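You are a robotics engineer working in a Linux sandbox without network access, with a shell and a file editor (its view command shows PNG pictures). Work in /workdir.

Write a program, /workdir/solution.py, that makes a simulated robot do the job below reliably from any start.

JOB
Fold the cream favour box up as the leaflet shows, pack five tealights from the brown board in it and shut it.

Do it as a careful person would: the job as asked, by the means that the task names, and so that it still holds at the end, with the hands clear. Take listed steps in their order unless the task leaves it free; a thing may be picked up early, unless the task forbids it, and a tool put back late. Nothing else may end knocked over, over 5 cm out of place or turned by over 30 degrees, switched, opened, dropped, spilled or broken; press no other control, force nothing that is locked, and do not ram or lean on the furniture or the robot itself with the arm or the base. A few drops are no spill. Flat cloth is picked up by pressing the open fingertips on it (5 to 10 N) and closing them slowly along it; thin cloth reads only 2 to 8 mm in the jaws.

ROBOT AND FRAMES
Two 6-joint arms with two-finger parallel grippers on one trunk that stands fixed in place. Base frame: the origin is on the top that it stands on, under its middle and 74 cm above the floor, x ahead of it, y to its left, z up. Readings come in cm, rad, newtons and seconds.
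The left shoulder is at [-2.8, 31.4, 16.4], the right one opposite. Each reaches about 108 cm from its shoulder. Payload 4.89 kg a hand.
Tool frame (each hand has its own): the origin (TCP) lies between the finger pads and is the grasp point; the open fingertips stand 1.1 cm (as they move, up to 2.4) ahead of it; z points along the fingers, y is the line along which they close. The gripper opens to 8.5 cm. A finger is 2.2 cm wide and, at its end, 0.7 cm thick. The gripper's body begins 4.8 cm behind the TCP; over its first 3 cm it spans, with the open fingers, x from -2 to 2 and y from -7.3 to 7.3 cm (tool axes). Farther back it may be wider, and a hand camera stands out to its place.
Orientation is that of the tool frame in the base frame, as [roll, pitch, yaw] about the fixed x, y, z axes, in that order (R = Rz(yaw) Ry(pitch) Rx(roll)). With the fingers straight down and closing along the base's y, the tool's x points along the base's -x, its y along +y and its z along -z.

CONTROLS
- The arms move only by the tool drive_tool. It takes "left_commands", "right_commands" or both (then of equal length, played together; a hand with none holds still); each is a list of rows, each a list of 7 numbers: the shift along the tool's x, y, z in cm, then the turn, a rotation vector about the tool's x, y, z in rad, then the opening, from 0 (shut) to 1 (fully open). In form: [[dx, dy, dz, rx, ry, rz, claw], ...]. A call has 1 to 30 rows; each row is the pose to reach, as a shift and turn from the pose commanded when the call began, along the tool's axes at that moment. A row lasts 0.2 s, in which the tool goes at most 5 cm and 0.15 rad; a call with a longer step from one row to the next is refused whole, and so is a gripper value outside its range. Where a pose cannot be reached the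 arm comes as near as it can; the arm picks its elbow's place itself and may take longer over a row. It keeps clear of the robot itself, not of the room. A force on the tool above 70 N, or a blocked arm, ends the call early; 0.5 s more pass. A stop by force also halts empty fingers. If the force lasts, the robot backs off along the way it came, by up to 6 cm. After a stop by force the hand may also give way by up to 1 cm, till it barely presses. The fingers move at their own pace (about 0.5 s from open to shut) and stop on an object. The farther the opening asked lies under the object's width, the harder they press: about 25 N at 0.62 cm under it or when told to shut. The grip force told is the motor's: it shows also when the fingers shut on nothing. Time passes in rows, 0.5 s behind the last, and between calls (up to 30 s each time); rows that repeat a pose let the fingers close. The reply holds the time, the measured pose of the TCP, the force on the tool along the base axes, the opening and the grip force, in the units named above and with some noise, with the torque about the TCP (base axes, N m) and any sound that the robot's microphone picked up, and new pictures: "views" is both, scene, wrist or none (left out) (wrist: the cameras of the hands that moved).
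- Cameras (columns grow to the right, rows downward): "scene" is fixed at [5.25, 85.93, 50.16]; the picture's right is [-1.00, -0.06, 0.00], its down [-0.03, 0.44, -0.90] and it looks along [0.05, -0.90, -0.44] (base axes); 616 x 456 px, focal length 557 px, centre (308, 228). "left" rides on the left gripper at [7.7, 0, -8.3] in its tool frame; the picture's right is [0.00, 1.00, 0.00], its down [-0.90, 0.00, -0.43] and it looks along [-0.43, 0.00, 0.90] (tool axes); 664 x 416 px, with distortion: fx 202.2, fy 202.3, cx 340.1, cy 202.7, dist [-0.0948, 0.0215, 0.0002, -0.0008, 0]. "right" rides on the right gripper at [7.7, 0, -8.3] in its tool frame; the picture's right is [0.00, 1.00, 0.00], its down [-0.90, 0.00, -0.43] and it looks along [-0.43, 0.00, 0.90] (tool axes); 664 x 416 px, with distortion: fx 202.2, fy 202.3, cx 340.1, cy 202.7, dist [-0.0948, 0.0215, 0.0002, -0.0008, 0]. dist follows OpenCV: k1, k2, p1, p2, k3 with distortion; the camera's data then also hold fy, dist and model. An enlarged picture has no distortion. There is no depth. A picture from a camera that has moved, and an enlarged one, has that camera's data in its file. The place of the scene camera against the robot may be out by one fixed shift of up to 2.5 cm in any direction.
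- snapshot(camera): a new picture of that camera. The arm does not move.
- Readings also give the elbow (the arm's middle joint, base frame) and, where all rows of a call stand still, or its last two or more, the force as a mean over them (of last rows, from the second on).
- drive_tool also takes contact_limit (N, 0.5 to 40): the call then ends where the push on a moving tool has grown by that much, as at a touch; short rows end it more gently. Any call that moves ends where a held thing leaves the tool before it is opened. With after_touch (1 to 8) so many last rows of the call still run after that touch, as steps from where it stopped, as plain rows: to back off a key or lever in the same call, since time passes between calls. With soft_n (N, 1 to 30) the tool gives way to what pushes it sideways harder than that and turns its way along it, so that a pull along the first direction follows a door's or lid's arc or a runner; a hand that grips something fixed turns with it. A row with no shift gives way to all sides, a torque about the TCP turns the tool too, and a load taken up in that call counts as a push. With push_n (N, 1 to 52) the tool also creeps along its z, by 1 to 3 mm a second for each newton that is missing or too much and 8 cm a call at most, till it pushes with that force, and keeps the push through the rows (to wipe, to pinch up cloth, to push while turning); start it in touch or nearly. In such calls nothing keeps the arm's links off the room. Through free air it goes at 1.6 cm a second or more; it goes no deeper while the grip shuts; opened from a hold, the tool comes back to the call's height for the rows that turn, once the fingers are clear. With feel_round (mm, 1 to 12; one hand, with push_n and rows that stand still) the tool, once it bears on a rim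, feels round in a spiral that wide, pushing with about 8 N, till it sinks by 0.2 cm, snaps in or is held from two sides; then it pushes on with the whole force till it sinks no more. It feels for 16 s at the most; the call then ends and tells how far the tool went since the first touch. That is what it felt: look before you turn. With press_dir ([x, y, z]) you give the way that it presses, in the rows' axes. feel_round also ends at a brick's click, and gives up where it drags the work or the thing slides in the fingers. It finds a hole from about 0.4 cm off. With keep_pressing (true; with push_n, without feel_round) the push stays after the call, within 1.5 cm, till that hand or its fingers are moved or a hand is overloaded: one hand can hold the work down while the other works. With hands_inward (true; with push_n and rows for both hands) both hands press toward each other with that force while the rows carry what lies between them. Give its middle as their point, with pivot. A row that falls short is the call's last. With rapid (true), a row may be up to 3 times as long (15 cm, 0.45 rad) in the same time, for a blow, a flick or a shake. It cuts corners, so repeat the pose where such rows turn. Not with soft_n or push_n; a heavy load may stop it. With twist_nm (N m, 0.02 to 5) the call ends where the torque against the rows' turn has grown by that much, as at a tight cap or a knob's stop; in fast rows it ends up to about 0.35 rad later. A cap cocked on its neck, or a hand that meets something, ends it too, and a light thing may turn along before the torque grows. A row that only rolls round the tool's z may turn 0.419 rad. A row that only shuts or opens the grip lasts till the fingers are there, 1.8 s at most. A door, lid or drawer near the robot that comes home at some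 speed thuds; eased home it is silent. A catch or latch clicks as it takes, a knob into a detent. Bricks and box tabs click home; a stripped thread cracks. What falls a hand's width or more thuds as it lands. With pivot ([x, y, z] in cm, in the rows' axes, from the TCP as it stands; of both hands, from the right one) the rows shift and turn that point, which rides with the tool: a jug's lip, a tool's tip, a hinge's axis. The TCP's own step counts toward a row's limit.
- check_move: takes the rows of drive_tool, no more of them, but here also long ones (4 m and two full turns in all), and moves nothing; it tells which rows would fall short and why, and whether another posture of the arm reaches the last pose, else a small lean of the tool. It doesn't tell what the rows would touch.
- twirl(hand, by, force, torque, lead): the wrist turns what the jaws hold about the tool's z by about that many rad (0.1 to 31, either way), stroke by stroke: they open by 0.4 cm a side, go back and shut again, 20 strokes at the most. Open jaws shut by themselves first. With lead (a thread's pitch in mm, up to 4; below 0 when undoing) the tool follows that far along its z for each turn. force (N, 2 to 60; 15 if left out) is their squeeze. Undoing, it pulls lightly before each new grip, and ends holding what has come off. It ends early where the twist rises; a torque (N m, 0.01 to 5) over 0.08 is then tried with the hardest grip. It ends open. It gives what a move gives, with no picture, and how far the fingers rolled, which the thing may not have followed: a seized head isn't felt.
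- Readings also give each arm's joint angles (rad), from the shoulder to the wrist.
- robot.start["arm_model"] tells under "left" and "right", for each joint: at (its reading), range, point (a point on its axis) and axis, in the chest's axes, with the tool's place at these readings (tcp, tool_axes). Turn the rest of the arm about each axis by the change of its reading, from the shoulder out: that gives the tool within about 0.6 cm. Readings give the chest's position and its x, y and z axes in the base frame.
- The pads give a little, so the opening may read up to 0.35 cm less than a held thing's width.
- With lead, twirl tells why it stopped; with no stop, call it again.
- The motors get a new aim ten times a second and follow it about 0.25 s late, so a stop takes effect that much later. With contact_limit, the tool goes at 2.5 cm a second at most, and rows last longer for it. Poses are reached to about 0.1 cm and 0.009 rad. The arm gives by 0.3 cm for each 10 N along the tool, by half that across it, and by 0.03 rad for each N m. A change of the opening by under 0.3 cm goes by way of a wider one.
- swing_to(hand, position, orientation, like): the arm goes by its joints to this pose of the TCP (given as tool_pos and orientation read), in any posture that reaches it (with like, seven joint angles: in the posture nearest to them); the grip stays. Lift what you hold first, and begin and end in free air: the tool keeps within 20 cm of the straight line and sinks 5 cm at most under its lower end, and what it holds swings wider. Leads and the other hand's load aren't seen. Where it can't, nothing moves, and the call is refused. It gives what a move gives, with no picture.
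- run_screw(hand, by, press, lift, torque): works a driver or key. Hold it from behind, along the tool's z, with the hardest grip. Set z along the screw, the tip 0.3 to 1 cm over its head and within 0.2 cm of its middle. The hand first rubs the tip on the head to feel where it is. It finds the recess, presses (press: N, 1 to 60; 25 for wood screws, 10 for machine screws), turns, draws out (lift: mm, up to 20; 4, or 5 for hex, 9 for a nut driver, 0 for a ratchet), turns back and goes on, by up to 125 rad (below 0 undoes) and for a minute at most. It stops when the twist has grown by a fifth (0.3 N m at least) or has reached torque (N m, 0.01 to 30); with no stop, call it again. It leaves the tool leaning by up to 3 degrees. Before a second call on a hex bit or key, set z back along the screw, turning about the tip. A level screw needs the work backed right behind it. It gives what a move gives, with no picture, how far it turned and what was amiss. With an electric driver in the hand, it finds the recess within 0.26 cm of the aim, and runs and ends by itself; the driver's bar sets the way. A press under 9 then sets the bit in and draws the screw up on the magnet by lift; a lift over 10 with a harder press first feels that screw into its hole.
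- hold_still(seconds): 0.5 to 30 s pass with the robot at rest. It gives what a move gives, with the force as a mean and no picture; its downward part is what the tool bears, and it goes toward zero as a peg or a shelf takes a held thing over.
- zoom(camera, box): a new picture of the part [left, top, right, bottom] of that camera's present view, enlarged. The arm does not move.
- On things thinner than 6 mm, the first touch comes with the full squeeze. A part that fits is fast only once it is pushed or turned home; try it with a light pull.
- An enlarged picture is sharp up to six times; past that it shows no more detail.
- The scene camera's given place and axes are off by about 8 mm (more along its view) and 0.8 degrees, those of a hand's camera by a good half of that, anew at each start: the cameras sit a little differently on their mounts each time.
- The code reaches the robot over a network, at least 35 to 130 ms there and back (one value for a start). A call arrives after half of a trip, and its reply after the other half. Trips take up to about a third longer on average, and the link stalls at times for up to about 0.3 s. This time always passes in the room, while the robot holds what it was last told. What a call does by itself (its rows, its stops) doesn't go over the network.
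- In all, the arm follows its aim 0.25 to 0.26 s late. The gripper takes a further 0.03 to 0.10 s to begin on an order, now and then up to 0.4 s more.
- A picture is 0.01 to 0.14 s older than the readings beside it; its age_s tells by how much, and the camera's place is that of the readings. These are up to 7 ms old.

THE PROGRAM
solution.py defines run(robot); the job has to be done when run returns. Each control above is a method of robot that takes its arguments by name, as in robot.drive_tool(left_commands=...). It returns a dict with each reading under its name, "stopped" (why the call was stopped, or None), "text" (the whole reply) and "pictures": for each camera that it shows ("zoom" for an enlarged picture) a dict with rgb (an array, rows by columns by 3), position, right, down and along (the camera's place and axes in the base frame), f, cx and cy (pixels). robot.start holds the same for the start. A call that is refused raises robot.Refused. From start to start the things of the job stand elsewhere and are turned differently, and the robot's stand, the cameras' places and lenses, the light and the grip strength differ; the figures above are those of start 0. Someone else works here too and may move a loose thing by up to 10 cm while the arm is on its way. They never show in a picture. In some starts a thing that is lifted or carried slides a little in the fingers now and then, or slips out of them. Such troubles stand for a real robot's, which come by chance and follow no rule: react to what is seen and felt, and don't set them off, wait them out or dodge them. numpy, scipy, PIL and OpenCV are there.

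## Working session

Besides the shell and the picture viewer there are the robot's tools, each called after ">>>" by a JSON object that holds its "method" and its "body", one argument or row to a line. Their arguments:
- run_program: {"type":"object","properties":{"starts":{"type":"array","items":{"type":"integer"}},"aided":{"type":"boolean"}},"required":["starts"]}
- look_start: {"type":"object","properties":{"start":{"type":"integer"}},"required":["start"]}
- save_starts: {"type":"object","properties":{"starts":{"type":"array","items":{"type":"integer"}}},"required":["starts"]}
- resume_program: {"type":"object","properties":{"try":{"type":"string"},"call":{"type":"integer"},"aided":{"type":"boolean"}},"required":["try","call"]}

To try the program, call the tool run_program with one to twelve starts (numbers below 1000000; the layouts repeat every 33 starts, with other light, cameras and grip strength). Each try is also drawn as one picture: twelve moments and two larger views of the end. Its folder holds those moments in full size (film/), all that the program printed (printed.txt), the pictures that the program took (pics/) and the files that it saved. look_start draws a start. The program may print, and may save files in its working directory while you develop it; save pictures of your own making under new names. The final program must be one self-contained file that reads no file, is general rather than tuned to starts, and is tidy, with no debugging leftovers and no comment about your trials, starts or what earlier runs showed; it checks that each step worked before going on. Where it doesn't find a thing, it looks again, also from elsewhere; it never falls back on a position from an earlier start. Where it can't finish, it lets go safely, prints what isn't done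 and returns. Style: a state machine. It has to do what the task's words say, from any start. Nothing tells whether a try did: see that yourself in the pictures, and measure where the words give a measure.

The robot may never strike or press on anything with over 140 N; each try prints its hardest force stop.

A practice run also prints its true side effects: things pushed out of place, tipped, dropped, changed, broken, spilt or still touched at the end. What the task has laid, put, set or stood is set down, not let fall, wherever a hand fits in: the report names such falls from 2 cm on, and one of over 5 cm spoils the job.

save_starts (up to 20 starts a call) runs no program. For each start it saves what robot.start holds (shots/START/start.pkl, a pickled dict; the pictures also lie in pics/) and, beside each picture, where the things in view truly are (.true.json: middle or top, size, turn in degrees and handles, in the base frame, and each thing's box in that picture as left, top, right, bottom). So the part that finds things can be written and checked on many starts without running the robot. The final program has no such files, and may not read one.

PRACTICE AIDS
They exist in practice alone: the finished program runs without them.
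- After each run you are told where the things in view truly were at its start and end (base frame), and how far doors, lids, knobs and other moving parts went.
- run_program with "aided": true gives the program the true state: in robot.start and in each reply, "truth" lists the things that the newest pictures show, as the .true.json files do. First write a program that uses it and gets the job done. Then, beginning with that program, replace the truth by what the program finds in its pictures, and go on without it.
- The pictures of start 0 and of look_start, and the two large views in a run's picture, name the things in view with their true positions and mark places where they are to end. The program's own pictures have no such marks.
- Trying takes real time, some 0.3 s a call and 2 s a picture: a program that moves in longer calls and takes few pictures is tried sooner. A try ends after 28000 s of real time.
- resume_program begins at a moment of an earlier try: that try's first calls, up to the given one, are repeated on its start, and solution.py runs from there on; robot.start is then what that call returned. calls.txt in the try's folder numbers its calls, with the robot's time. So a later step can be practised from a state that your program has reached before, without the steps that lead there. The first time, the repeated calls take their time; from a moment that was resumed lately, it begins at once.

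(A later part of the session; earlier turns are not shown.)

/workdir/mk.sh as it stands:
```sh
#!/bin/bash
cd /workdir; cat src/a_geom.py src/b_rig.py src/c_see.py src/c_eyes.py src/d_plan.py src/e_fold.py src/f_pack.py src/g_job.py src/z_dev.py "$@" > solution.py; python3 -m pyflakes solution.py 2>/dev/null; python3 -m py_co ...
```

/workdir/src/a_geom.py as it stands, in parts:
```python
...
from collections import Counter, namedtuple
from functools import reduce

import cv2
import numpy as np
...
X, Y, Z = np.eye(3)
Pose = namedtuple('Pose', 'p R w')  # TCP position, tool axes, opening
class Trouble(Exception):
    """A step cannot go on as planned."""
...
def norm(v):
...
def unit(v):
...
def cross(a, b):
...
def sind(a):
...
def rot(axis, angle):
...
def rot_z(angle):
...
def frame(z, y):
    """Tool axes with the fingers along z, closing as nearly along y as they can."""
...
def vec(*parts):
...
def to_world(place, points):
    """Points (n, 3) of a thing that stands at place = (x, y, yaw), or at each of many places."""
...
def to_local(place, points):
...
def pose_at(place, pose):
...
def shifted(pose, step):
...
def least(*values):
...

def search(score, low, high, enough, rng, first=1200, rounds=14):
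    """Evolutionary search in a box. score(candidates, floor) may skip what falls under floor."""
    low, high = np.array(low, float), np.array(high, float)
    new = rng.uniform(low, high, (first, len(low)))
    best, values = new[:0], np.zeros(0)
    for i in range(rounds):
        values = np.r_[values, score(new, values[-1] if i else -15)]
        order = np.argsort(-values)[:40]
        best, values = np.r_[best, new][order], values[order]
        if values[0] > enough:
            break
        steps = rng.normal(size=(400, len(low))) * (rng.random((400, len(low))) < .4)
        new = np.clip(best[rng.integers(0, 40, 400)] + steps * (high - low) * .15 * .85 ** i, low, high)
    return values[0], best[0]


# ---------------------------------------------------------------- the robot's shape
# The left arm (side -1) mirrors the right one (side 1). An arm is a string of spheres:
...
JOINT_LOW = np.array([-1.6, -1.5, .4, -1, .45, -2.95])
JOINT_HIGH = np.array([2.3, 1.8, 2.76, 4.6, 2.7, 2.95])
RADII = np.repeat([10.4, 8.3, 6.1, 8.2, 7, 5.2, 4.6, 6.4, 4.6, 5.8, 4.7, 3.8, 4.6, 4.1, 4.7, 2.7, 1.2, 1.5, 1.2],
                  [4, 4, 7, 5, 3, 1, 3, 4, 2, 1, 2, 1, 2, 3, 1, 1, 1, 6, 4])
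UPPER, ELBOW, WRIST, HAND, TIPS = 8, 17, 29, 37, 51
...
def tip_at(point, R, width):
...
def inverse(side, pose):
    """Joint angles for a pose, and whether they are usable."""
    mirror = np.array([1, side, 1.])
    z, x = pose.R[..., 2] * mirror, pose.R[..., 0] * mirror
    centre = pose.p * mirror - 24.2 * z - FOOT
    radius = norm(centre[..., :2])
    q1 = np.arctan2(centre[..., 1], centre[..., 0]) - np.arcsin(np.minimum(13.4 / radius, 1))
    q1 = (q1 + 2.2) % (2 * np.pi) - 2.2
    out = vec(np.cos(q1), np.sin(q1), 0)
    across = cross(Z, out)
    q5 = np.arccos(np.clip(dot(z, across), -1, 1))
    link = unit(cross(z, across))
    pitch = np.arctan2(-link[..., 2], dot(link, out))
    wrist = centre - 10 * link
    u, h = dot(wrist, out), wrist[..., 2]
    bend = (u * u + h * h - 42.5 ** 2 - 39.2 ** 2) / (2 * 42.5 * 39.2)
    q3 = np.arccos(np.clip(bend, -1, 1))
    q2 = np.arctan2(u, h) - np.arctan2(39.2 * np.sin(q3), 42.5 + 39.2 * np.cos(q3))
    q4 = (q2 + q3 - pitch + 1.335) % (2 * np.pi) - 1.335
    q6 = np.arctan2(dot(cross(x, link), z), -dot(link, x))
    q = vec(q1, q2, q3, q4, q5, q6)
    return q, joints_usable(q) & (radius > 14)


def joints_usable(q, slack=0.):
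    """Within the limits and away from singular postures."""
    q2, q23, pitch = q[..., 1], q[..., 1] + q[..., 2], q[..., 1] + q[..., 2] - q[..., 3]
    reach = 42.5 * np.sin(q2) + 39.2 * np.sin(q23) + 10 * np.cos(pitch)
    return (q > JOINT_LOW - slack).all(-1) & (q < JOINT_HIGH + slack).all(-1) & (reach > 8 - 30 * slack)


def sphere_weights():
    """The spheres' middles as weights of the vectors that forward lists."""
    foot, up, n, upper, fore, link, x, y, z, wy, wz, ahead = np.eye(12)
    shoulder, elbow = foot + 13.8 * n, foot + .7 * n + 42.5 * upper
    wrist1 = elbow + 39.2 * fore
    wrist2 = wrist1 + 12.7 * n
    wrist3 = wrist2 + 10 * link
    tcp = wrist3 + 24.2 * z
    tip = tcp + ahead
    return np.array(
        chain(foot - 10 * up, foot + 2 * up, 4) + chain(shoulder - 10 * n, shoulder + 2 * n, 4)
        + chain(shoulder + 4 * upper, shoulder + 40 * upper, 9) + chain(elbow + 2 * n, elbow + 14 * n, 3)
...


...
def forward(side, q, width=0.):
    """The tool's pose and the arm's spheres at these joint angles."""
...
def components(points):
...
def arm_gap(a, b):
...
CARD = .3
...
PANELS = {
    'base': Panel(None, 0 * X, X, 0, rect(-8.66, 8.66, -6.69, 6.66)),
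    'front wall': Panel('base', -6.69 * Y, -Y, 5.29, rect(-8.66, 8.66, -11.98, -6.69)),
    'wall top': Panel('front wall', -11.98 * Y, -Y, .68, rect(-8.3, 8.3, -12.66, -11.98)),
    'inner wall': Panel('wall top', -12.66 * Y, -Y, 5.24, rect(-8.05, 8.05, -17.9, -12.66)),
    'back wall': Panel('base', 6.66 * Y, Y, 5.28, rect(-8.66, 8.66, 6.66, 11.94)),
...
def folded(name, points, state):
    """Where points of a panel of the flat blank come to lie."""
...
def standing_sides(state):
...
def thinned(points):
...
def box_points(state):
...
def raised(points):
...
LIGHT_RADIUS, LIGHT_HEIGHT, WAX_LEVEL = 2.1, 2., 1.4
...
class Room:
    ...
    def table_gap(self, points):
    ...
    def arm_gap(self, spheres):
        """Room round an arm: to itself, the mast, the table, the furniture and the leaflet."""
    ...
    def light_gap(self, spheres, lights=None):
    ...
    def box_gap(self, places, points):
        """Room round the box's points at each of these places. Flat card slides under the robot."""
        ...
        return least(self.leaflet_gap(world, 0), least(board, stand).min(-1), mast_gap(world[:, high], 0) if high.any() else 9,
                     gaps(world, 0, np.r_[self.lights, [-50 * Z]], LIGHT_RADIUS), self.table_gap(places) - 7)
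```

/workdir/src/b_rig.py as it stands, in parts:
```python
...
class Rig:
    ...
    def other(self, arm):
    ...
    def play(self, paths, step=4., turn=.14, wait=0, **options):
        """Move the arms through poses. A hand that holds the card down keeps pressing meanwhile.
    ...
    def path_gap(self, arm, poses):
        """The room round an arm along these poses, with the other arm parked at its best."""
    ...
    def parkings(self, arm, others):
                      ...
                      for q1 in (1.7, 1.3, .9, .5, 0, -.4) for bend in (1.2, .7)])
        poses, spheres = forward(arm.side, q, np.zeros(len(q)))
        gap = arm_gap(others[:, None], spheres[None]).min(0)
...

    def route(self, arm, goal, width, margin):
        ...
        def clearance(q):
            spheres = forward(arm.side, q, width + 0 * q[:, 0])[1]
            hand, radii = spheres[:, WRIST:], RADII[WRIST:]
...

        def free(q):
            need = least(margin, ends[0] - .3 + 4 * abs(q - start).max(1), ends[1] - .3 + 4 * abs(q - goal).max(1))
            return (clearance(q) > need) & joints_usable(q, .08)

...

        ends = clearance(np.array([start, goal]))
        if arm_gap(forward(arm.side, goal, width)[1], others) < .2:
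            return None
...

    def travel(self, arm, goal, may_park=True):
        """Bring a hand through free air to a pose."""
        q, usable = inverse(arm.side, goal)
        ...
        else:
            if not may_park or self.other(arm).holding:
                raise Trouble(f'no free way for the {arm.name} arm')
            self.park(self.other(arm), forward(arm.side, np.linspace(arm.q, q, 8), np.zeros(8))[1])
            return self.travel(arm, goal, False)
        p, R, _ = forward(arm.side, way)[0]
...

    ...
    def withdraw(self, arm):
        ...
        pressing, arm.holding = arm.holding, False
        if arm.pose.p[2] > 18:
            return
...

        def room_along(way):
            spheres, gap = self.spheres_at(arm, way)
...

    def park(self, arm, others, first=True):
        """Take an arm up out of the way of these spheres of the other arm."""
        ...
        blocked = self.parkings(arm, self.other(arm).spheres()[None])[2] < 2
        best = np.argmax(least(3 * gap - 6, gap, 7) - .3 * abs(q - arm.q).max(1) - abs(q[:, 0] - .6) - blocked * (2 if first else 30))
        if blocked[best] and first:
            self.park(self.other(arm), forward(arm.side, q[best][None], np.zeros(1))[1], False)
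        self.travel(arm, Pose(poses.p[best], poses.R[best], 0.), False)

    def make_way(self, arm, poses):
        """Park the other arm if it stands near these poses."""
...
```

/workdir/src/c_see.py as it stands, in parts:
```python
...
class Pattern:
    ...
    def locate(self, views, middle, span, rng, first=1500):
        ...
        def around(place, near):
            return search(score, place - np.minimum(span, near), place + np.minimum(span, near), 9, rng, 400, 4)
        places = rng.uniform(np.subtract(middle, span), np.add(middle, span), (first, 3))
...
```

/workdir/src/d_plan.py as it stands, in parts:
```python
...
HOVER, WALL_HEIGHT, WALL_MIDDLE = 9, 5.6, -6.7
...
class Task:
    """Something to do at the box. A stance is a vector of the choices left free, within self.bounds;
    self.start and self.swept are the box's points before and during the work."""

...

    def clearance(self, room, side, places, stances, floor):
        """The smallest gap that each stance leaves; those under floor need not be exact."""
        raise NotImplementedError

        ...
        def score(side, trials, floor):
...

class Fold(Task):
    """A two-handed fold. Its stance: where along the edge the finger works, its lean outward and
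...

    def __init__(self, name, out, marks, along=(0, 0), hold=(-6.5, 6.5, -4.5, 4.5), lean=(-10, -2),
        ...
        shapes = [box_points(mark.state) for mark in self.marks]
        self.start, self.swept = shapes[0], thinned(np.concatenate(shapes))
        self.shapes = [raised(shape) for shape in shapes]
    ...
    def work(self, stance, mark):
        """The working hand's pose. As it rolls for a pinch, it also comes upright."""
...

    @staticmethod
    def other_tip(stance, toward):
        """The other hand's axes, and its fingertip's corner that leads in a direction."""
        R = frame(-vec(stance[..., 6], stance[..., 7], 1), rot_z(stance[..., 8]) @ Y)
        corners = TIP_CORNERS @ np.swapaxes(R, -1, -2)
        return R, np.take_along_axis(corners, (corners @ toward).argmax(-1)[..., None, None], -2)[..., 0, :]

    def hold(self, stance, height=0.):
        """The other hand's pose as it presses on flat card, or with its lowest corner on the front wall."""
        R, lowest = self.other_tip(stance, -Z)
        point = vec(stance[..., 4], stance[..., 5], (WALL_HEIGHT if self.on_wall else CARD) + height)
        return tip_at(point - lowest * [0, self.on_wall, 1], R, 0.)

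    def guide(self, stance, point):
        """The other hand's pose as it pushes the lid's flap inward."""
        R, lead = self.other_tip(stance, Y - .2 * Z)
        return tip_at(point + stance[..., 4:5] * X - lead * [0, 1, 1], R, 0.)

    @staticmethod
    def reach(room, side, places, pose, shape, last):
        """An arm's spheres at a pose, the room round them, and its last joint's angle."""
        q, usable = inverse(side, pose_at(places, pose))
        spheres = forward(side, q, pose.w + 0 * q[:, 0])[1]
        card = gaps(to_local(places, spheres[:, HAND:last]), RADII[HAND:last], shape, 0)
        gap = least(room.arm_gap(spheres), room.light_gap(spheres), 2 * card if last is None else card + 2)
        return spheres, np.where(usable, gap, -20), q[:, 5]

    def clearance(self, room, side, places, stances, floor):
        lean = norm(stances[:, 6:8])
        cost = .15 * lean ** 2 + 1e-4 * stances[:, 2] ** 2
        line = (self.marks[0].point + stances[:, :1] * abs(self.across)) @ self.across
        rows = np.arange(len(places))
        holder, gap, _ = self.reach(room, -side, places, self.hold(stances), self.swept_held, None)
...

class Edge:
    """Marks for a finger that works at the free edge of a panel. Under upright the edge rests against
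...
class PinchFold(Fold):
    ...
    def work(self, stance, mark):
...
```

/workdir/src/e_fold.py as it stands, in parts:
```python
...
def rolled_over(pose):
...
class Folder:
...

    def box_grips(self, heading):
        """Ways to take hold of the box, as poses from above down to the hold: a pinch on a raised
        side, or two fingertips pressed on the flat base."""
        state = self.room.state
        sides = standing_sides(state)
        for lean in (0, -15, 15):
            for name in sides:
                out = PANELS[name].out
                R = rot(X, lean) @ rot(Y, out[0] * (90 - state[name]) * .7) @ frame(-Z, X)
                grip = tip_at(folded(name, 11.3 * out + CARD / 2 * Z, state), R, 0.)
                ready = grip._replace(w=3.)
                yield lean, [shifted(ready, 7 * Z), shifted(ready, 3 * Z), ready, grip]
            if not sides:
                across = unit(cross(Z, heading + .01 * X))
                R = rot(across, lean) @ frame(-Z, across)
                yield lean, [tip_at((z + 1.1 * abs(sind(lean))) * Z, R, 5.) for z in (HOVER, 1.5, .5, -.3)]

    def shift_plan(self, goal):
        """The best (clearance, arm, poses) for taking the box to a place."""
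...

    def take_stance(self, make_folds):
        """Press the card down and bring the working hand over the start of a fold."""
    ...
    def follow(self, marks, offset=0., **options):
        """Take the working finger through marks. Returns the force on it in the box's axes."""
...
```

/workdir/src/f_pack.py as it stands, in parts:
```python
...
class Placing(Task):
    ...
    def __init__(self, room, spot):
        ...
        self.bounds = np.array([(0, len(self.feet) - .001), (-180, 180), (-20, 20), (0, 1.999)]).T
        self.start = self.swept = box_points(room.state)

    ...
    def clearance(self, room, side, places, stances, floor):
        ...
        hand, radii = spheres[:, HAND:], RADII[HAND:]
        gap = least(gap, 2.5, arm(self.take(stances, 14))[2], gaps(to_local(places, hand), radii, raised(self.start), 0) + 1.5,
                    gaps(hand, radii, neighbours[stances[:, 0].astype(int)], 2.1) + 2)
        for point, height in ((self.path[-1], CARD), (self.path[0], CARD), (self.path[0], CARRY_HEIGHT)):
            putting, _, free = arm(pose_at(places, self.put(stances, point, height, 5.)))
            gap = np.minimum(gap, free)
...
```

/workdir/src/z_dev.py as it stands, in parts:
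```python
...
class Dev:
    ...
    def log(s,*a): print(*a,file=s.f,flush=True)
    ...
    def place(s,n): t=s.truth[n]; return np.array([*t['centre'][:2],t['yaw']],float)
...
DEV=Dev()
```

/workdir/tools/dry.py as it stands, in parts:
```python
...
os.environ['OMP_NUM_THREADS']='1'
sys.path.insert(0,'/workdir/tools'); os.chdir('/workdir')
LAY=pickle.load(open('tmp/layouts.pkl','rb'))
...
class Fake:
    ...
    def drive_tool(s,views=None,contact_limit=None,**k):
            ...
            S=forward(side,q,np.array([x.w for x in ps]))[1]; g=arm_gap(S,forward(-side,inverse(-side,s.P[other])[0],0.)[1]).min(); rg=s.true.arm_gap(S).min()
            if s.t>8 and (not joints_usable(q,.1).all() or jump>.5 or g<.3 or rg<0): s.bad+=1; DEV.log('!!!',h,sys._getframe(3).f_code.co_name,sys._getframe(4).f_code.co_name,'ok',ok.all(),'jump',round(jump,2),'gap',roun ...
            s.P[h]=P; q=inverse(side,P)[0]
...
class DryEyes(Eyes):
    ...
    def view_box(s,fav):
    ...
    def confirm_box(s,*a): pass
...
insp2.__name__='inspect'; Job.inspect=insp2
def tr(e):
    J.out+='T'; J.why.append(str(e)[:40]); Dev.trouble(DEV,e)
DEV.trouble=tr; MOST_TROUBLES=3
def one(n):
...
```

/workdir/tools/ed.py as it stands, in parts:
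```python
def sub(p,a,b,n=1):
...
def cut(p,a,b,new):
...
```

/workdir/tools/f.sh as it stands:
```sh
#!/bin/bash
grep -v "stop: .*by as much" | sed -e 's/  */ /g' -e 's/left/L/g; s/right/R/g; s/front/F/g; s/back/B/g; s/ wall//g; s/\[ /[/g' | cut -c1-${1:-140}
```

```bash
cd /workdir && python3 - <<'E'
import sys; sys.path.insert(0,'/workdir/tools')
from ed import *
A='src/a_geom.py'; P='src/d_plan.py'; F='src/e_fold.py'; K='src/f_pack.py'
cut(A,"def search(","# ---------------------------------------------------------------- the robot's shape",'''def search(score, low, high, rng, sizes, enough=np.inf, hopeless=-np.inf):
    """Evolutionary search in a box, in rounds of these sizes. score(candidates, floor) may skip what falls
    under floor. It gives up under a value that starts at hopeless and rises to just under zero."""
    low, high = np.array(low, float), np.array(high, float)
    best, values = np.zeros((0, len(low))), np.zeros(0)
    for i, size in enumerate(sizes):
        new = rng.uniform(low, high, (size, len(low)))
        if i:
            steps = rng.normal(size=new.shape) * (rng.random(new.shape) < .4) * .17 * .87 ** i
            new = np.clip(best[rng.integers(0, len(best), size)] + steps * (high - low), low, high)
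        values = np.r_[values, score(new, values[-1] if i else -12)]
        order = np.argsort(-values)[:sizes[-1] // 10]
        best, values = np.r_[best, new][order], values[order]
        if not min(hopeless + 1.5 * i, -.3) < values[0] < enough:
            break
    return values[0], best[0]


''')
sub('src/c_see.py',"place + np.minimum(span, near), 9, rng, 400, 4)","place + np.minimum(span, near), rng, [400] * 4, hopeless=-np.inf)".replace(", hopeless=-np.inf",""))
sub(A,"if not min(hopeless + 1.5 * i, -.3) < values[0] < enough:","if values[0] > enough or values[0] < min(hopeless + 1.5 * i, -.3):")
sub(A,"""[-50 * Z]], LIGHT_RADIUS), self.table_gap(places) - 7)""","""[-50 * Z]], LIGHT_RADIUS))""")
cut(P,"    def clearance(self, room, side, places, stances, floor):\n        \"\"\"The smallest","class Fold(Task)",'''    def clearance(self, room, side, place, stances, floor):
        """The smallest gap that each stance leaves; those under floor need not be exact."""
        raise NotImplementedError

    def plan(self, room, place, rng):
        """The best (clearance, stance, working side) with the box at a place."""
        swept, best = room.box_gap(place[None], self.swept)[0] + self.leeway, (-20, None, 0)
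        for side in (1, -1) if place[1] > 0 else (-1, 1):
            if best[0] < min(1.9, swept) > 0:
                found = search(lambda stances, floor: self.clearance(room, side, place, stances, floor),
                               *self.bounds, rng, [600] + [160] * 11, 2.2, -5)
                best = max(best, (min(found[0], swept), found[1], side), key=lambda option: option[0])
        return best


class Ways:
    """Where the box can be slid to: a grid of places round the present one, and the cost of getting
    to each. The flat blank, which is dragged under the fingertips, cannot be turned."""

    def __init__(self, room):
        self.room, self.maps = room, {}
        turns = np.arange(-180, 181, 6) if standing_sides(room.state) else [0]
        self.places = room.box + vec(*np.meshgrid(1.5 * np.arange(-16, 17), 1.5 * np.arange(-24, 25), turns, indexing='ij'))
        self.here = 16, 24, len(turns) // 2
        gap = np.minimum(self.gaps(box_points(room.state)), room.table_gap(self.places) - 7)
        step = np.where(gap > min(.3, gap[self.here] - .3), 1 + 3 * np.maximum(1.5 - gap, 0), np.inf)
        self.cost = np.full(gap.shape, np.inf)
        self.cost[self.here] = 0
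        for _ in range(60):
            self.cost = np.minimum(self.cost, ndimage.minimum_filter(self.cost, 3, mode='nearest') + step)

    def gaps(self, points):
        """The room round these points of the box at every place, read from a half-centimetre map of each level."""
        levels, steps = np.round(points[:, 2]), np.arange(-140, 141) / 2
        cells = (self.room.box * [1, 1, 0] + vec(*np.meshgrid(steps, steps, indexing='ij'), 0)).reshape(-1, 3)
        for z in set(levels) - set(self.maps):
            self.maps[z] = self.room.box_gap(cells, z * Z[None]).reshape(len(steps), -1)
        indices = np.round(2 * to_world(self.places[0, 0] * Z, points)[..., :2]).astype(int) + 140
        return np.dstack([least(*(self.maps[z][i - 48:i + 49:3, j - 72:j + 73:3] for (i, j), z in zip(turned, levels)))
                          for turned in indices])

    def way_to(self, index):
        way, neighbours = [np.array(index)], np.indices((3, 3, 3)).reshape(3, -1).T - 1
        while self.cost[tuple(way[-1])] > 0:
            near = np.clip(way[-1] + neighbours, 0, np.subtract(self.cost.shape, 1))
            way.append(near[np.argmin(self.cost[tuple(near.T)] + .01 * norm(near - self.here))])
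        return self.places[tuple(np.array(way[::-1]).T)]

    def choices(self, task):
        """Ways to places worth trying for a task: near, roomy and well ahead of the robot, and unlike those tried."""
        x, y, _ = components(self.places)
        gap, index = self.gaps(task.swept) + task.leeway, self.here
        badness = np.where(gap < 1, np.inf, .04 * self.cost + .2 * np.maximum(22 - x, 0)
                           + .1 * np.maximum(abs(y) - 6, 0) + 2 * np.maximum(2.3 - gap, 0))
        while True:
            distance = norm((self.places - self.places[index]) * [1, 1, .25])
            badness += np.where(distance < 2.5, np.inf, 2 * np.maximum(1 - distance / 14, 0))
            index = np.unravel_index(badness.argmin(), badness.shape)
            if np.isinf(badness[index]):
                return
            yield self.way_to(index)


''')
cut(P,"    @staticmethod\n    def reach(","class Edge:",'''    @staticmethod
    def reach(room, side, place, pose, shape, last):
        """An arm's spheres at a pose, the room round them, and its last joint's angle."""
        q, usable = inverse(side, pose_at(place, pose))
        spheres = forward(side, q, pose.w)[1]
        card = gaps(spheres[:, HAND:last], RADII[HAND:last], to_world(place, shape), 0)
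        gap = least(room.arm_gap(spheres), room.light_gap(spheres), 2 * card if last is None else card + 2)
        return spheres, np.where(usable, gap, -20), q[:, 5]

    def clearance(self, room, side, place, stances, floor):
        lean = norm(stances[:, 6:8])
        cost = .15 * lean ** 2 + 1e-4 * stances[:, 2] ** 2
        line = (self.marks[0].point + stances[:, :1] * abs(self.across)) @ self.across
        holder, gap, _ = self.reach(room, -side, place, self.hold(stances), self.swept_held, None)
        gap = least(gap, 2.5, 9 - 10 * lean, 2 + self.offset - abs(stances[:, 4:6] @ self.across[:2] - line))
        for pose in (self.hold(stances), self.work(stances, self.marks[0]))[:2 if self.marks[0].point[2] < 1 else 1]:
            gap = np.minimum(gap, room.table_gap(pose_at(place, pose).p) - .5)
        rows, rolls = np.arange(len(stances)), np.zeros(len(stances))
        for i, (mark, shape) in enumerate(zip(self.marks, self.shapes)):
            rows = rows[gap[rows] - cost[rows] > floor]
            if len(rows):
                worker, free, roll = self.reach(room, side, place, self.work(stances[rows], mark), shape, TIPS)
                free, rolls[rows] = np.where(i * abs(roll - rolls[rows]) > i * 3.2, -20, free), roll
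                if i >= self.held:
                    holder[rows], room_left, _ = self.reach(
                        room, -side, place, self.guide(stances[rows], self.guides[i - self.held]), shape, TIPS)
                    free = np.minimum(free, room_left)
                gap[rows] = least(gap[rows], free, arm_gap(worker, holder[rows]))
        return gap - cost


''')
sub(K,"def clearance(self, room, side, places, stances, floor):","def clearance(self, room, side, place, stances, floor):")
sub(K,"forward(side, q, pose.w + 0 * q[:, 0])[1]","forward(side, q, pose.w)[1]")
sub(K,"gaps(to_local(places, hand), radii, raised(self.start), 0)","gaps(hand, radii, to_world(place, raised(self.swept)), 0)")
sub(K,"pose_at(places, self.put","pose_at(place, self.put")
sub(K,"self.start = self.swept = box_points","self.swept = box_points")
sub(P,"self.start, self.swept = shapes[0], thinned(np.concatenate(shapes))","self.swept = thinned(np.concatenate(shapes))")
sub(P,"self.start and self.swept are the box's points before and during the work.","self.swept are the box's points during the work.")
cut(F,"    def shift_plan(","    def take_stance(",'''    def shift_plan(self, way):
        """The best (clearance, arm, poses) for taking the box along a way."""
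        options = []
        for lean, grip in self.box_grips(to_local(way[0], way[-1:] * [1, 1, 0])[0]):
            for poses in (grip, [rolled_over(pose) for pose in grip]):
                path = ([pose_at(way[0], pose) for pose in poses] + [pose_at(place, poses[-1]) for place in way]
                        + [pose_at(way[-1], pose) for pose in poses[::-1]])
                options += [(min(3, self.rig.path_gap(arm, path)) - .01 * abs(lean), arm, path) for arm in self.rig.arms]
        return max(options, key=lambda option: option[0])

    def shift_box(self, way):
        """Move the box along a way, or as much of it as a hand can follow."""
        rig = self.rig
        for share in (1, .7, .4, .2):
            part = way[:int(share * len(way)) + 1]
            value, arm, path = self.shift_plan(part)
            DEV.log(' shift', arm.name, share, len(part), round(value, 1), part[0], '->', part[-1])  #DEV
            if value > .5:
                break
        else:
            return
        rig.make_way(arm, path)
        rig.travel(arm, path[0])
        self.eyes.confirm_box([arm], .6)
        if rig.play({arm: path[1:3]}, contact_limit=12):
            raise Trouble('something is under the hand')
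        rig.play({arm: path[3:4]}, .4, wait=3)
        rig.play({arm: path[4:-3]}, 1.6, .06)
        rig.play({arm: path[-3:-2]}, wait=3)
        rig.play({arm: path[-2:]})
        self.room.box = part[-1]
        self.eyes.view_box(arm)

    def better_way(self, tasks, least_value):
        """A way to a place where one of the tasks has more room than least_value, or None."""
        ways, best = Ways(self.room), (least_value, None)
        for task, choices in [(task, ways.choices(task)) for task in tasks] * (20 // len(tasks)):
            way = next(choices, None)
            if way is not None:
                value = task.plan(self.room, way[-1], self.rig.rng)[0]
                DEV.log('  at', way[-1], task.name, round(value, 1))  #DEV
                best = max(best, (value, way), key=lambda option: option[0])
                if best[0] > 1.7:
                    break
        return best[1]

    def make_room(self, make_tasks):
        """Plan one of some tasks, moving the box if there is no room for any: (task, stance, working arm)."""
        rig, room = self.rig, self.room
        for need in np.linspace(1.3, .3, 6):
            tasks, values = make_tasks(room.state), []
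            for task in tasks:
                value, stance, side = task.plan(room, room.box, rig.rng)
                DEV.log(' plan', task.name, round(value, 1), side, stance if value > 0 else '')  #DEV
                if value > need:
                    return task, stance, rig.arms[side > 0]
                values.append(value)
            way = self.better_way(tasks, max(*values, 0) + .3)
            if way is not None:
                self.shift_box(way)
        raise Trouble('there is no room to work')

''')
E
./mk.sh; (TAG=a timeout 550 python3 tools/dry.py 2 22 28 > tmp/da.out 2>&1 &) ; TAG=b timeout 550 python3 tools/dry.py 3 14 7; sleep 5; cat tmp/da.out
```

```text
3 1100010010T0T0T FAILED cannot reshape array of size 4 into shap cannot reshape array of size 4 into shap cannot reshape array of size 4 into shap bad 0 sim 700 cpu 42
14 010000T01101T0T FAILED no free way for the right arm cannot reshape array of size 4 into shap cannot reshape array of size 4 into shap bad 2 sim 679 cpu 61
7 T6T6T FAILED there is no room to work there is no room to work there is no room to work bad 0 sim 78 cpu 42
2 0102100012T0T0T FAILED cannot reshape array of size 4 into shap cannot reshape array of size 4 into shap cannot reshape array of size 4 into shap bad 0 sim 729 cpu 78
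22 1200111101T0T0T FAILED cannot reshape array of size 4 into shap cannot reshape array of size 4 into shap cannot reshape array of size 4 into shap bad 0 sim 786 cpu 64
```

```bash
cd /workdir && grep -A22 -m1 BUG tmp/dryb.txt | tail -12 | cut -c1-150; sed -n '/#### start 7/,$p' tmp/dryb.txt | grep -v "stop:\|touch" | head -30 | tools/f.sh 120; sed -n '/#### start 14/,/#### start 7/p' tmp/dryb.txt | grep -B12 -A3 -m2 '!!!\|TROUBLE no' | tools/f.sh 160
```

```text
  File "solution.py", line 114, in gaps
    return (np.sqrt((b @ a.reshape(-1, 5).T).min(0)).reshape(a.shape[:-1]) - ra).min(-1) - rb
                         ~~~~~~~~~^^^^^^^
ValueError: cannot reshape array of size 4 into shape (5)

== recover [261] t=661.8000000000001 cpu=43 real=43
== survey [261] t=661.8000000000001 cpu=43 real=43
== inspect [265] t=673.4000000000001 cpu=43 real=43
  packed [] 0 5
== pack [267] t=677.6000000000001 cpu=43 real=43
TROUBLE BUG Traceback (most recent call last):
  File "solution.py", line 1898, in run
#### start 7
== start [539] t=679.2000000000002 cpu=104 real=106
== survey [542] t=3.2 cpu=104 real=106
== inspect [552] t=40.400000000000006 cpu=105 real=107
== fold_side [554] t=48.00000000000001 cpu=105 real=107
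 plan L side -20 0 
 plan R side -20 0 
 at [19. 26.2 -160. ] L side 2.2
 shift R 1 6 0.2 [11.5 26.2 -160. ] -> [19. 26.2 -160. ]
 shift R 0.7 5 -0.9 [11.5 26.2 -160. ] -> [17.5 27.7 -160. ]
 shift R 0.4 3 -1.5 [11.5 26.2 -160. ] -> [14.5 27.7 -160. ]
 shift R 0.2 2 -0.5 [11.5 26.2 -160. ] -> [13. 27.7 -160. ]
 plan L side -20 0 
 plan R side -20 0 
 at [19. 26.2 -160. ] L side 2.3
 shift R 1 6 0.2 [11.5 26.2 -160. ] -> [19. 26.2 -160. ]
 shift R 0.7 5 -0.9 [11.5 26.2 -160. ] -> [17.5 27.7 -160. ]
 shift R 0.4 3 -1.5 [11.5 26.2 -160. ] -> [14.5 27.7 -160. ]
 shift R 0.2 2 -0.5 [11.5 26.2 -160. ] -> [13. 27.7 -160. ]
 plan L side -20 0 
 plan R side -20 0 
 at [19. 26.2 -160. ] L side 2.0
 shift R 1 6 0.2 [11.5 26.2 -160. ] -> [19. 26.2 -160. ]
 shift R 0.7 5 -0.9 [11.5 26.2 -160. ] -> [17.5 27.7 -160. ]
 shift R 0.4 3 -1.5 [11.5 26.2 -160. ] -> [14.5 27.7 -160. ]
 shift R 0.2 2 -0.5 [11.5 26.2 -160. ] -> [13. 27.7 -160. ]
 plan L side -20 0 
 plan R side -20 0 
 at [19. 26.2 -160. ] L side 2.2
 shift R 1 6 0.2 [11.5 26.2 -160. ] -> [19. 26.2 -160. ]
 touch -0.04999999999999738 [0. 0. 35.]
== inspect [373] t=262.19999999999993 cpu=56 real=57
== turn_ear [375] t=269.99999999999994 cpu=56 real=57
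 plan L B ear 2.3 -1 [0. 0. 7.68 1.7 5.91 -4.54 0.04 0.54 180. ]
 stop: as much as was asked | [0.53 0.01 2.49 2.12 1.23 -0.95]
 touch -0.049999999999995604 [0. 0. 35.]
== inspect [392] t=310.5999999999999 cpu=57 real=58
== turn_ear [394] t=317.3999999999999 cpu=58 real=58
 plan R B ear 2.4 -1 [0. 0. -14.93 1.69 5.77 -10. 0.11 -0.37 178.66]
 stop: as much as was asked | [1.3 0.02 2.65 2.82 1.91 -0.09]
 touch -0.049999999999996936 [0. 0. 35.]
== inspect [411] t=359.7999999999999 cpu=67 real=68
TROUBLE no free way for the R arm
== recover [411] t=359.7999999999999 cpu=75 real=76
!!! R withdraw <lambda> ok True jump 0.05 gap 4.9 room -2.2 qmin [1.33 -0.35 2.32 2.04 1.91 -0.07] qmax [1.54 -0.3 2.51 2.35 1.93 0.16]
== survey [414] t=364.79999999999984 cpu=75 real=77
!!! R travel overview ok True jump 0.11 gap 11.0 room -1.0 qmin [0.48 -0.49 1.61 1.12 1.57 0.19] qmax [1.46 -0.21 2.27 1.97 1.92 0.5 ]
== inspect [418] t=379.9999999999999 cpu=75 real=77
```

```bash
cd /workdir && python3 - <<'E'
import sys; sys.path.insert(0,'/workdir/tools')
from ed import *
A='src/a_geom.py'; P='src/d_plan.py'; F='src/e_fold.py'; K='src/f_pack.py'; B='src/b_rig.py'
sub(A,"a.reshape(-1, 5).T","a.reshape(-1, b.shape[1]).T")
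cut(F,"    def box_grips(","    def shift_plan(",'''    def box_grips(self, heading):
        """Ways to take hold of the box, each as its awkwardness and poses from above down to the hold:
        a pinch on a raised side, or two fingertips pressed on the flat card."""
        state = self.room.state
        for name, lean in product(standing_sides(state), (0, -15, 15, -30, 30)):
            out = PANELS[name].out
            R = rot(X, lean) @ rot(Y, out[0] * (90 - state[name]) * .7) @ frame(-Z, X)
            grip = tip_at(folded(name, 11.3 * out + CARD / 2 * Z, state), R, 0.)
            ready = grip._replace(w=3.)
            yield abs(lean) / 30, [shifted(ready, 7 * Z), shifted(ready, 3 * Z), ready, grip]
        if not standing_sides(state):
            for y, turn, lean in product((0, 4, 17), (0, 45, 90, 135), (0, -18, 18)):
                across = rot_z(turn) @ unit(cross(Z, heading + .01 * X))
                R = rot(across, lean) @ frame(-Z, across)
                yield (abs(lean) / 40 + y / 20 + sind(turn) / 2,
                       [tip_at(vec(0, y, z + 1.1 * abs(sind(lean))), R, 5.) for z in (HOVER, 1.5, .5, -.3)])

''')
cut(F,"    def shift_plan(","    def shift_box(",'''    def shift_plan(self, way):
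        """The best (clearance, arm, poses) for taking the box along a way."""
        rig, best = self.rig, (-20, -20, None, None)
        for cost, grip in sorted(self.box_grips(to_local(way[0], way[-1:] * [1, 1, 0])[0]), key=lambda grip: grip[0]):
            for poses, arm in product((grip, [rolled_over(pose) for pose in grip]), rig.arms):
                path = ([pose_at(way[0], pose) for pose in poses] + [pose_at(place, poses[-1]) for place in way]
                        + [pose_at(way[-1], pose) for pose in poses[::-1]])
                if best[0] < 2.5 - cost and self.room.table_gap(np.array([pose.p for pose in path])).min() > 2:
                    gap = min(2.5, rig.path_gap(arm, path))
                    best = max(best, (gap - cost, gap, arm, path), key=lambda option: option[0])
        return best[1:]

''')
sub(F,"DEV.log(' shift', arm.name,","DEV.log(' shift', arm and arm.name,")
sub(A,"from functools import reduce\n","from functools import reduce\nfrom itertools import product\n")
cut(B,"        if arm.pose.p[2] > 18:","        def room_along",'''        if arm.pose.p[2] > 16:
            return
        if not pressing and arm.pose.p[2] < 9:
            self.play({arm: [arm.aim._replace(w=min(arm.pose.w + 1.2, 8.5))]}, wait=3)
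        away, rise = unit((arm.pose.p - self.other(arm).pose.p) * [1, 1, 0]), max(12 - arm.aim.p[2], 2)
        ways = [[shifted(arm.aim, t * rise * direction / direction[2]) for t in (.1, .3, .6, 1)]
                for direction in (Z, -arm.aim.R[:, 2], Z + .5 * away, Z + away)]

''')
E
cat >> tools/dry.py <<'E'
E
python3 - <<'E'
import sys; sys.path.insert(0,'/workdir/tools')
from ed import *
sub('tools/dry.py',"def tr(e):\n","def tr(e):\n    import traceback; DEV.log('  in',[f.name for f in traceback.extract_tb(e.__traceback__)],*[a.q for a in J.rig.arms])\n")
E
./mk.sh; (TAG=a timeout 550 python3 tools/dry.py 7 22 28 2 > tmp/da.out 2>&1 &) ; TAG=b timeout 550 python3 tools/dry.py 14 3 23 24; sleep 5; cat tmp/da.out
```

```text
14 010000T011T0230000000 DONE no free way for the right arm no free way for the right arm bad 1 sim 967 cpu 105
3 11000100100000000 DONE bad 0 sim 896 cpu 54
23 0100010010000000TTT FAILED no free way for the right arm no free way for the right arm no free way for the right arm bad 0 sim 779 cpu 83
24 01001010010000000 DONE bad 0 sim 840 cpu 57
7 11001111010000000 DONE bad 0 sim 922 cpu 57
22 12001111010010011 DONE bad 0 sim 1017 cpu 108
28 01001101100000010 DONE bad 0 sim 867 cpu 106
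28 011T00121011T0T FAILED no free way for the right arm cannot reshape array of size 4 into shap cannot reshape array of size 4 into shap bad 4 sim 768 cpu 71
```

```bash
cd /workdir && sleep 30; cat tmp/da.out | tr -d '\0' | sed 's/  */ /g'; grep -B7 -A1 'TROUBLE no\|!!!' tmp/dryb.txt | grep -v "stop:\|touch\|held" | tools/f.sh 200 | head -60
```

```text
7 11001111010000000 DONE bad 0 sim 922 cpu 57
22 12001111010010011 DONE bad 0 sim 1017 cpu 108
28 01001101100000010 DONE bad 0 sim 867 cpu 106
28 011T00121011T0T FAILED no free way for the right arm cannot reshape array of size 4 into shap cannot reshape array of size 4 into shap bad 4 sim 768 cpu 71
== inspect [119] t=310.5999999999999 cpu=17 real=24
== turn_ear [121] t=317.3999999999999 cpu=18 real=24
 plan R B ear 2.4 -1 [0. 0. -14.93 1.69 5.77 -10. 0.11 -0.37 178.66]
== inspect [138] t=359.7999999999999 cpu=28 real=39
 in ['run', 'insp2', 'inspect', 'view_box', 'go_look', 'park', 'travel'] [1.05 0.39 1.6 1.78 1.75 -0.71] [1.3 -0.29 2.53 2.39 1.91 -0.09]
TROUBLE no free way for the R arm
== recover [138] t=359.7999999999999 cpu=36 real=49
!!! R withdraw <lambda> ok True jump 0.04 gap 4.2 room -0.6 qmin [1.31 -0.32 2.48 2.28 1.91 -0.09] qmax [1.37 -0.3 2.52 2.38 1.92 -0.02]
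== survey [140] t=362.59999999999985 cpu=36 real=49
--
 plan L wing -8.4 -1 
 plan R wing -0.9 -1 
 plan flap 2.3 -1 [0.56 -2.43 25. 1.12 5.01 14.01 0.35 -0.46 -55.78]
== inspect [211] t=520.9999999999998 cpu=49 real=62
 in ['run', 'insp2', 'inspect', 'view_box', 'go_look', 'park', 'travel'] [1.04 0.78 1.1 1.75 1.15 2.73] [1.09 -0.35 2.51 2.01 2.07 -1.2 ]
TROUBLE no free way for the R arm
== recover [211] t=520.9999999999998 cpu=58 real=72
--
 packed [] 5 0
== raise_B [1101] t=727.7999999999994 cpu=194 real=210
 plan B 2.2 -1 [0. 0. 6.59 1.6 6.48 -6.7 0.22 -0.32 -159.65]
== inspect [1118] t=766.3999999999992 cpu=195 real=211
 in ['run', 'insp2', 'inspect', 'view_box', 'go_look', 'park', 'travel'] [1. -0.05 2.12 1.61 1.98 2.41] [0.19 -0.42 2.48 2.01 1.2 -3.04]
TROUBLE no free way for the R arm
== recover [1118] t=766.3999999999992 cpu=204 real=220
== survey [1120] t=769.1999999999991 cpu=204 real=220
 in ['run', 'survey', 'survey', 'overview', 'travel', 'travel'] [0.5 -0.12 1.2 1.08 1.57 0.5 ] [0.19 -0.45 2.44 1.93 1.2 -3.04]
TROUBLE no free way for the R arm
== recover [1122] t=773.9999999999992 cpu=224 real=240
== survey [1123] t=775.3999999999992 cpu=224 real=240
 in ['run', 'survey', 'survey', 'overview', 'travel', 'travel'] [0.5 -0.12 1.2 1.08 1.57 0.61] [0.19 -0.48 2.4 1.86 1.2 -3.04]
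TROUBLE no free way for the R arm
== recover [1125] t=779.3999999999992 cpu=244 real=261
```

```bash
cd /workdir && python3 - <<'E'
import sys; sys.path.insert(0,'/workdir/tools')
from ed import *
A='src/a_geom.py'; P='src/d_plan.py'; F='src/e_fold.py'; K='src/f_pack.py'; B='src/b_rig.py'
sub(A,"return q, joints_usable(q) & (radius > 14)","return q, (joint_room(q) > 0) & (radius > 14)")
cut(A,"def joints_usable(","def sphere_weights",'''def joint_room(q):
    """How far the joints are from their limits and from singular postures, in rad."""
    q2, q23, pitch = q[..., 1], q[..., 1] + q[..., 2], q[..., 1] + q[..., 2] - q[..., 3]
    reach = 42.5 * np.sin(q2) + 39.2 * np.sin(q23) + 10 * np.cos(pitch)
    return np.minimum(np.minimum(q - JOINT_LOW, JOINT_HIGH - q).min(-1), (reach - 8) / 30)


''')
sub(B,"& joints_usable(q, .08)","& (joint_room(q) > min(-.08, joint_room(start) - .03))")
sub('tools/dry.py',"not joints_usable(q,.1).all()","joint_room(q).min()<-.12")
sub(B,"""    def travel(self, arm, goal, may_park=True):
        \"\"\"Bring a hand through free air to a pose.\"\"\"""","""    def travel(self, arm, goal, depth=2):
        \"\"\"Bring a hand through free air to a pose. The arms make way for each other up to depth times over.\"\"\"""")
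sub(B,"if not may_park or","if not depth or")
sub(B,"""np.zeros(8))[1])
            return self.travel(arm, goal, False)""","""np.zeros(8))[1], depth - 1)
            return self.travel(arm, goal, 0)""")
sub(B,"def park(self, arm, others, first=True):","def park(self, arm, others, depth=1):")
sub(B,"blocked * (2 if first else 30))","blocked * (2 if depth else 30))")
sub(B,"""        if blocked[best] and first:
            self.park(self.other(arm), forward(arm.side, q[best][None], np.zeros(1))[1], False)
        self.travel(arm, Pose(poses.p[best], poses.R[best], 0.), False)""","""        self.travel(arm, Pose(poses.p[best], poses.R[best], 0.), depth)""")
sub(B,"forward(arm.side, np.linspace(arm.q, q, 8), np.zeros(8))[1]","forward(arm.side, np.linspace(arm.q, q, 8))[1]")
sub(B,"forward(arm.side, q, np.zeros(len(q)))","forward(arm.side, q)")
sub(B,"width + 0 * q[:, 0])[1]","width)[1]")
E
./mk.sh; (TAG=a timeout 570 python3 tools/dry.py 0 1 2 4 5 6 8 > tmp/da.out 2>&1 &) ; TAG=b timeout 570 python3 tools/dry.py 14 23 16 19 20 21 29; sleep 5; cat tmp/da.out
```

```text
14 01000011220001000 DONE bad 0 sim 954 cpu 77
23 01000100100000000 DONE bad 0 sim 841 cpu 27
16 01000111T6T6T FAILED there is no room to work there is no room to work there is no room to work bad 3 sim 611 cpu 169
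19 110011111T6T6T FAILED there is no room to work there is no room to work there is no room to work bad 9 sim 685 cpu 132
20 11000010210000001 DONE bad 6 sim 935 cpu 70
21 11000011020000000 DONE bad 3 sim 907 cpu 73
0 00011100010000000 DONE bad 0 sim 862 cpu 74
1 00000100010000000 DONE bad 0 sim 789 cpu 26
2 01011000120000111 DONE bad 0 sim 966 cpu 82
4 01001100110000000 DONE bad 2 sim 871 cpu 88
5 01001201010000000 DONE bad 0 sim 882 cpu 61
6 12001101010000010 DONE bad 0 sim 992 cpu 74
8 01000111010000000 DONE bad 0 sim 854 cpu 47
```

```bash
cd /workdir && grep -h '!!!\|####' tmp/drya.txt tmp/dryb.txt | tools/f.sh 110 | grep -B1 '!!!' | head -40; sed -n '/#### start 16/,/TROUBLE/p' tmp/dryb.txt | grep -v "stop:\|touch\|inspect" | tools/f.sh 120 | sed -n '/== fold_lid/,$p' | head -60
```

```text
#### start 4
!!! R travel take_stance ok True jump 0.08 gap 15.6 room -0.6 qmin [0.9 -0.44 1.27 1.15 1.39 0.69] qmax [1.28 
!!! R let_go pinch_fold ok True jump 0.24 gap 9.9 room -1.9 qmin [0.77 -0.56 2.63 2.37 1.35 1.92] qmax [0.9 -0
--
#### start 16
!!! R travel take_stance ok True jump 0.16 gap 11.8 room -2.0 qmin [0.96 -0.34 0.86 0.71 1.62 1.41] qmax [1.54
!!! R let_go fold_flap ok True jump 0.19 gap 5.1 room -2.0 qmin [1.54 -0.34 2.53 2.04 2.12 1.41] qmax [1.54 -0
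!!! R travel park ok True jump 0.16 gap 0.3 room -0.6 qmin [0.9 -0.32 0.7 0.58 1.34 1.17] qmax [1.55 -0.12 2.6
#### start 19
!!! R travel take_stance ok True jump 0.16 gap 16.0 room -3.4 qmin [0.97 -0.33 0.86 0.7 1.62 -0.28] qmax [1.68
!!! R take_stance fold_flap ok True jump 0.14 gap 31.3 room -0.2 qmin [1.68 -0.25 2.57 2.14 2.13 0.88] qmax [1
!!! R let_go fold_flap ok True jump 0.19 gap 4.7 room -3.3 qmin [1.68 -0.33 2.52 2.01 2.13 0.88] qmax [1.68 -0
!!! R travel park ok True jump 0.16 gap 2.0 room -2.1 qmin [0.9 -0.32 0.7 0.58 1.57 0.88] qmax [1.63 -0.12 2.4
!!! R travel take_stance ok True jump 0.16 gap 12.8 room -5.0 qmin [0.91 -0.52 0.77 0.62 1.58 -1.38] qmax [1.0
!!! R travel take_stance ok True jump 0.16 gap 30.5 room -6.8 qmin [1.07 -0.56 2.44 1.54 1.88 1.36] qmax [1.08
!!! R take_stance fold_flap ok True jump 0.14 gap 32.3 room -4.9 qmin [1.08 -0.51 2.6 1.72 1.9 1.52] qmax [1.0
!!! R let_go fold_flap ok True jump 0.19 gap 1.8 room -6.7 qmin [1.08 -0.56 2.54 1.6 1.9 1.52] qmax [1.08 -0.3
!!! R travel park ok True jump 0.12 gap -3.9 room -5.5 qmin [0.5 -0.54 1.2 1.08 1.57 1.5 ] qmax [1.05 -0.12 2.
#### start 20
!!! R travel take_stance ok True jump 0.12 gap 14.7 room -2.6 qmin [0.6 -0.39 1.72 2.03 2.02 1.21] qmax [1.26 
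!!! R travel take_stance ok True jump 0.04 gap 28.6 room -5.4 qmin [1.3 -0.46 2.38 2.1 2.14 2.25] qmax [1.42 -
!!! R take_stance pinch_fold ok True jump 0.13 gap 30.2 room -3.1 qmin [1.42 -0.4 2.55 2.22 2.14 2.25] qmax [1
!!! R let_go pinch_fold ok True jump 0.23 gap 15.2 room -7.1 qmin [1.42 -0.49 2.59 2.11 2.14 2.25] qmax [1.52 
!!! R travel park ok True jump 0.12 gap -0.7 room -5.3 qmin [0.5 -0.46 1.2 1.08 1.57 1.5 ] qmax [1.43 -0.12 2.
!!! R travel take_stance ok True jump 0.12 gap 7.5 room -0.7 qmin [0.57 -0.34 1.32 1.2 1.62 1.4 ] qmax [1.29 -
#### start 21
!!! R travel take_stance ok True jump 0.12 gap 11.9 room -1.8 qmin [0.78 -0.37 2.06 1.85 1.59 -0.38] qmax [1.2
!!! R let_go pinch_fold ok True jump 0.23 gap 16.5 room -2.6 qmin [1.26 -0.37 2.62 2.48 2.05 -0.38] qmax [1.36
!!! R travel park ok True jump 0.12 gap 1.4 room -1.4 qmin [0.5 -0.35 1.2 1.08 1.57 -0.27] qmax [1.29 -0.12 2.
== fold_lid_flap [951] t=462.9999999999997 cpu=136 real=138
 plan L wing -3.8 -1 
 plan R wing -15.5 1 
 plan flap -18.6 -1 
 at [21.1 1.7 -114. ] L wing -15.4
 at [21.1 1.7 -114. ] R wing -4.1
 at [21.1 1.7 -114. ] flap -18.6
 at [21.1 -5.8 -162. ] L wing -12.4
 at [21.1 -5.8 -162. ] R wing -1.4
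 at [21.1 -5.8 -162. ] flap 2.0
 shift L 1 17 2.5 [21.1 -5.8 -66. ] -> [21.1 -5.8 -162. ]
 plan L wing -12.3 -1 
 plan R wing -1.4 -1 
 plan flap 1.9 -1 [5. -9. 23.4 1.47 6. 13.5 0.4 -0.55 113.52]
 packed [] 0 5
== fold_lid_flap [981] t=541.9999999999998 cpu=148 real=150
 plan L wing -12.3 1 
 plan R wing -0.9 -1 
 at [21.1 1.7 -210. ] L wing 2.2
 shift R 1 9 -2.4 [21.1 -5.8 -162. ] -> [21.1 1.7 -210. ]
 shift R 0.7 7 -2.4 [21.1 -5.8 -162. ] -> [19.6 -1.3 -198. ]
 shift L 0.4 4 2.5 [21.1 -5.8 -162. ] -> [19.6 -5.8 -180. ]
 plan L wing -5.8 -1 
 plan R wing -1.1 -1 
 at [21.1 -1.3 -234. ] L wing 1.3
 at [21.1 -1.3 -126. ] R wing 0.5
 at [21.1 -1.3 -126. ] L wing -16.2
 at [21.1 -4.3 -234. ] R wing -1.1
 at [21.1 -5.8 -72. ] L wing -5.9
 at [21.1 -5.8 -72. ] R wing -14.7
 at [21.1 4.7 -180. ] L wing -7.3
 at [21.1 4.7 -186. ] R wing 2.3
 shift L 1 8 -2.6 [19.6 -5.8 -180. ] -> [21.1 4.7 -186. ]
 shift L 0.7 6 -2.6 [19.6 -5.8 -180. ] -> [19.6 1.7 -180. ]
 shift L 0.4 4 -1 [19.6 -5.8 -180. ] -> [19.6 -1.3 -180. ]
 shift L 0.2 2 1.8 [19.6 -5.8 -180. ] -> [19.6 -4.3 -180. ]
 plan L wing -5.8 1 
 plan R wing -0.7 -1 
 at [21.1 0.2 -234. ] L wing 1.0
 at [21.1 0.2 -126. ] R wing 0.5
 at [21.1 0.2 -126. ] L wing -16.2
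 at [21.1 -5.8 -234. ] R wing -0.8
 at [21.1 -5.8 -72. ] L wing -6.1
 at [21.1 -5.8 -72. ] R wing -14.8
 at [21.1 4.7 -180. ] L wing -7.3
 at [21.1 4.7 -186. ] R wing 2.4
 shift L 1 7 -2.6 [19.6 -4.3 -180. ] -> [21.1 4.7 -186. ]
 shift L 0.7 5 -2.6 [19.6 -4.3 -180. ] -> [19.6 1.7 -180. ]
 shift L 0.4 3 -1 [19.6 -4.3 -180. ] -> [19.6 -1.3 -180. ]
 shift L 0.2 2 0.4 [19.6 -4.3 -180. ] -> [19.6 -2.8 -180. ]
 plan L wing -5.8 -1 
 plan R wing -0.7 -1 
 at [21.1 0.2 -234. ] L wing 1.0
 at [21.1 0.2 -126. ] R wing 0.5
 at [21.1 0.2 -126. ] L wing -16.1
 at [21.1 -5.8 -234. ] R wing -0.7
 at [21.1 -5.8 -72. ] L wing -6.0
 at [21.1 -5.8 -72. ] R wing -14.7
 at [21.1 4.7 -180. ] L wing -7.3
 at [21.1 4.7 -186. ] R wing 2.3
```

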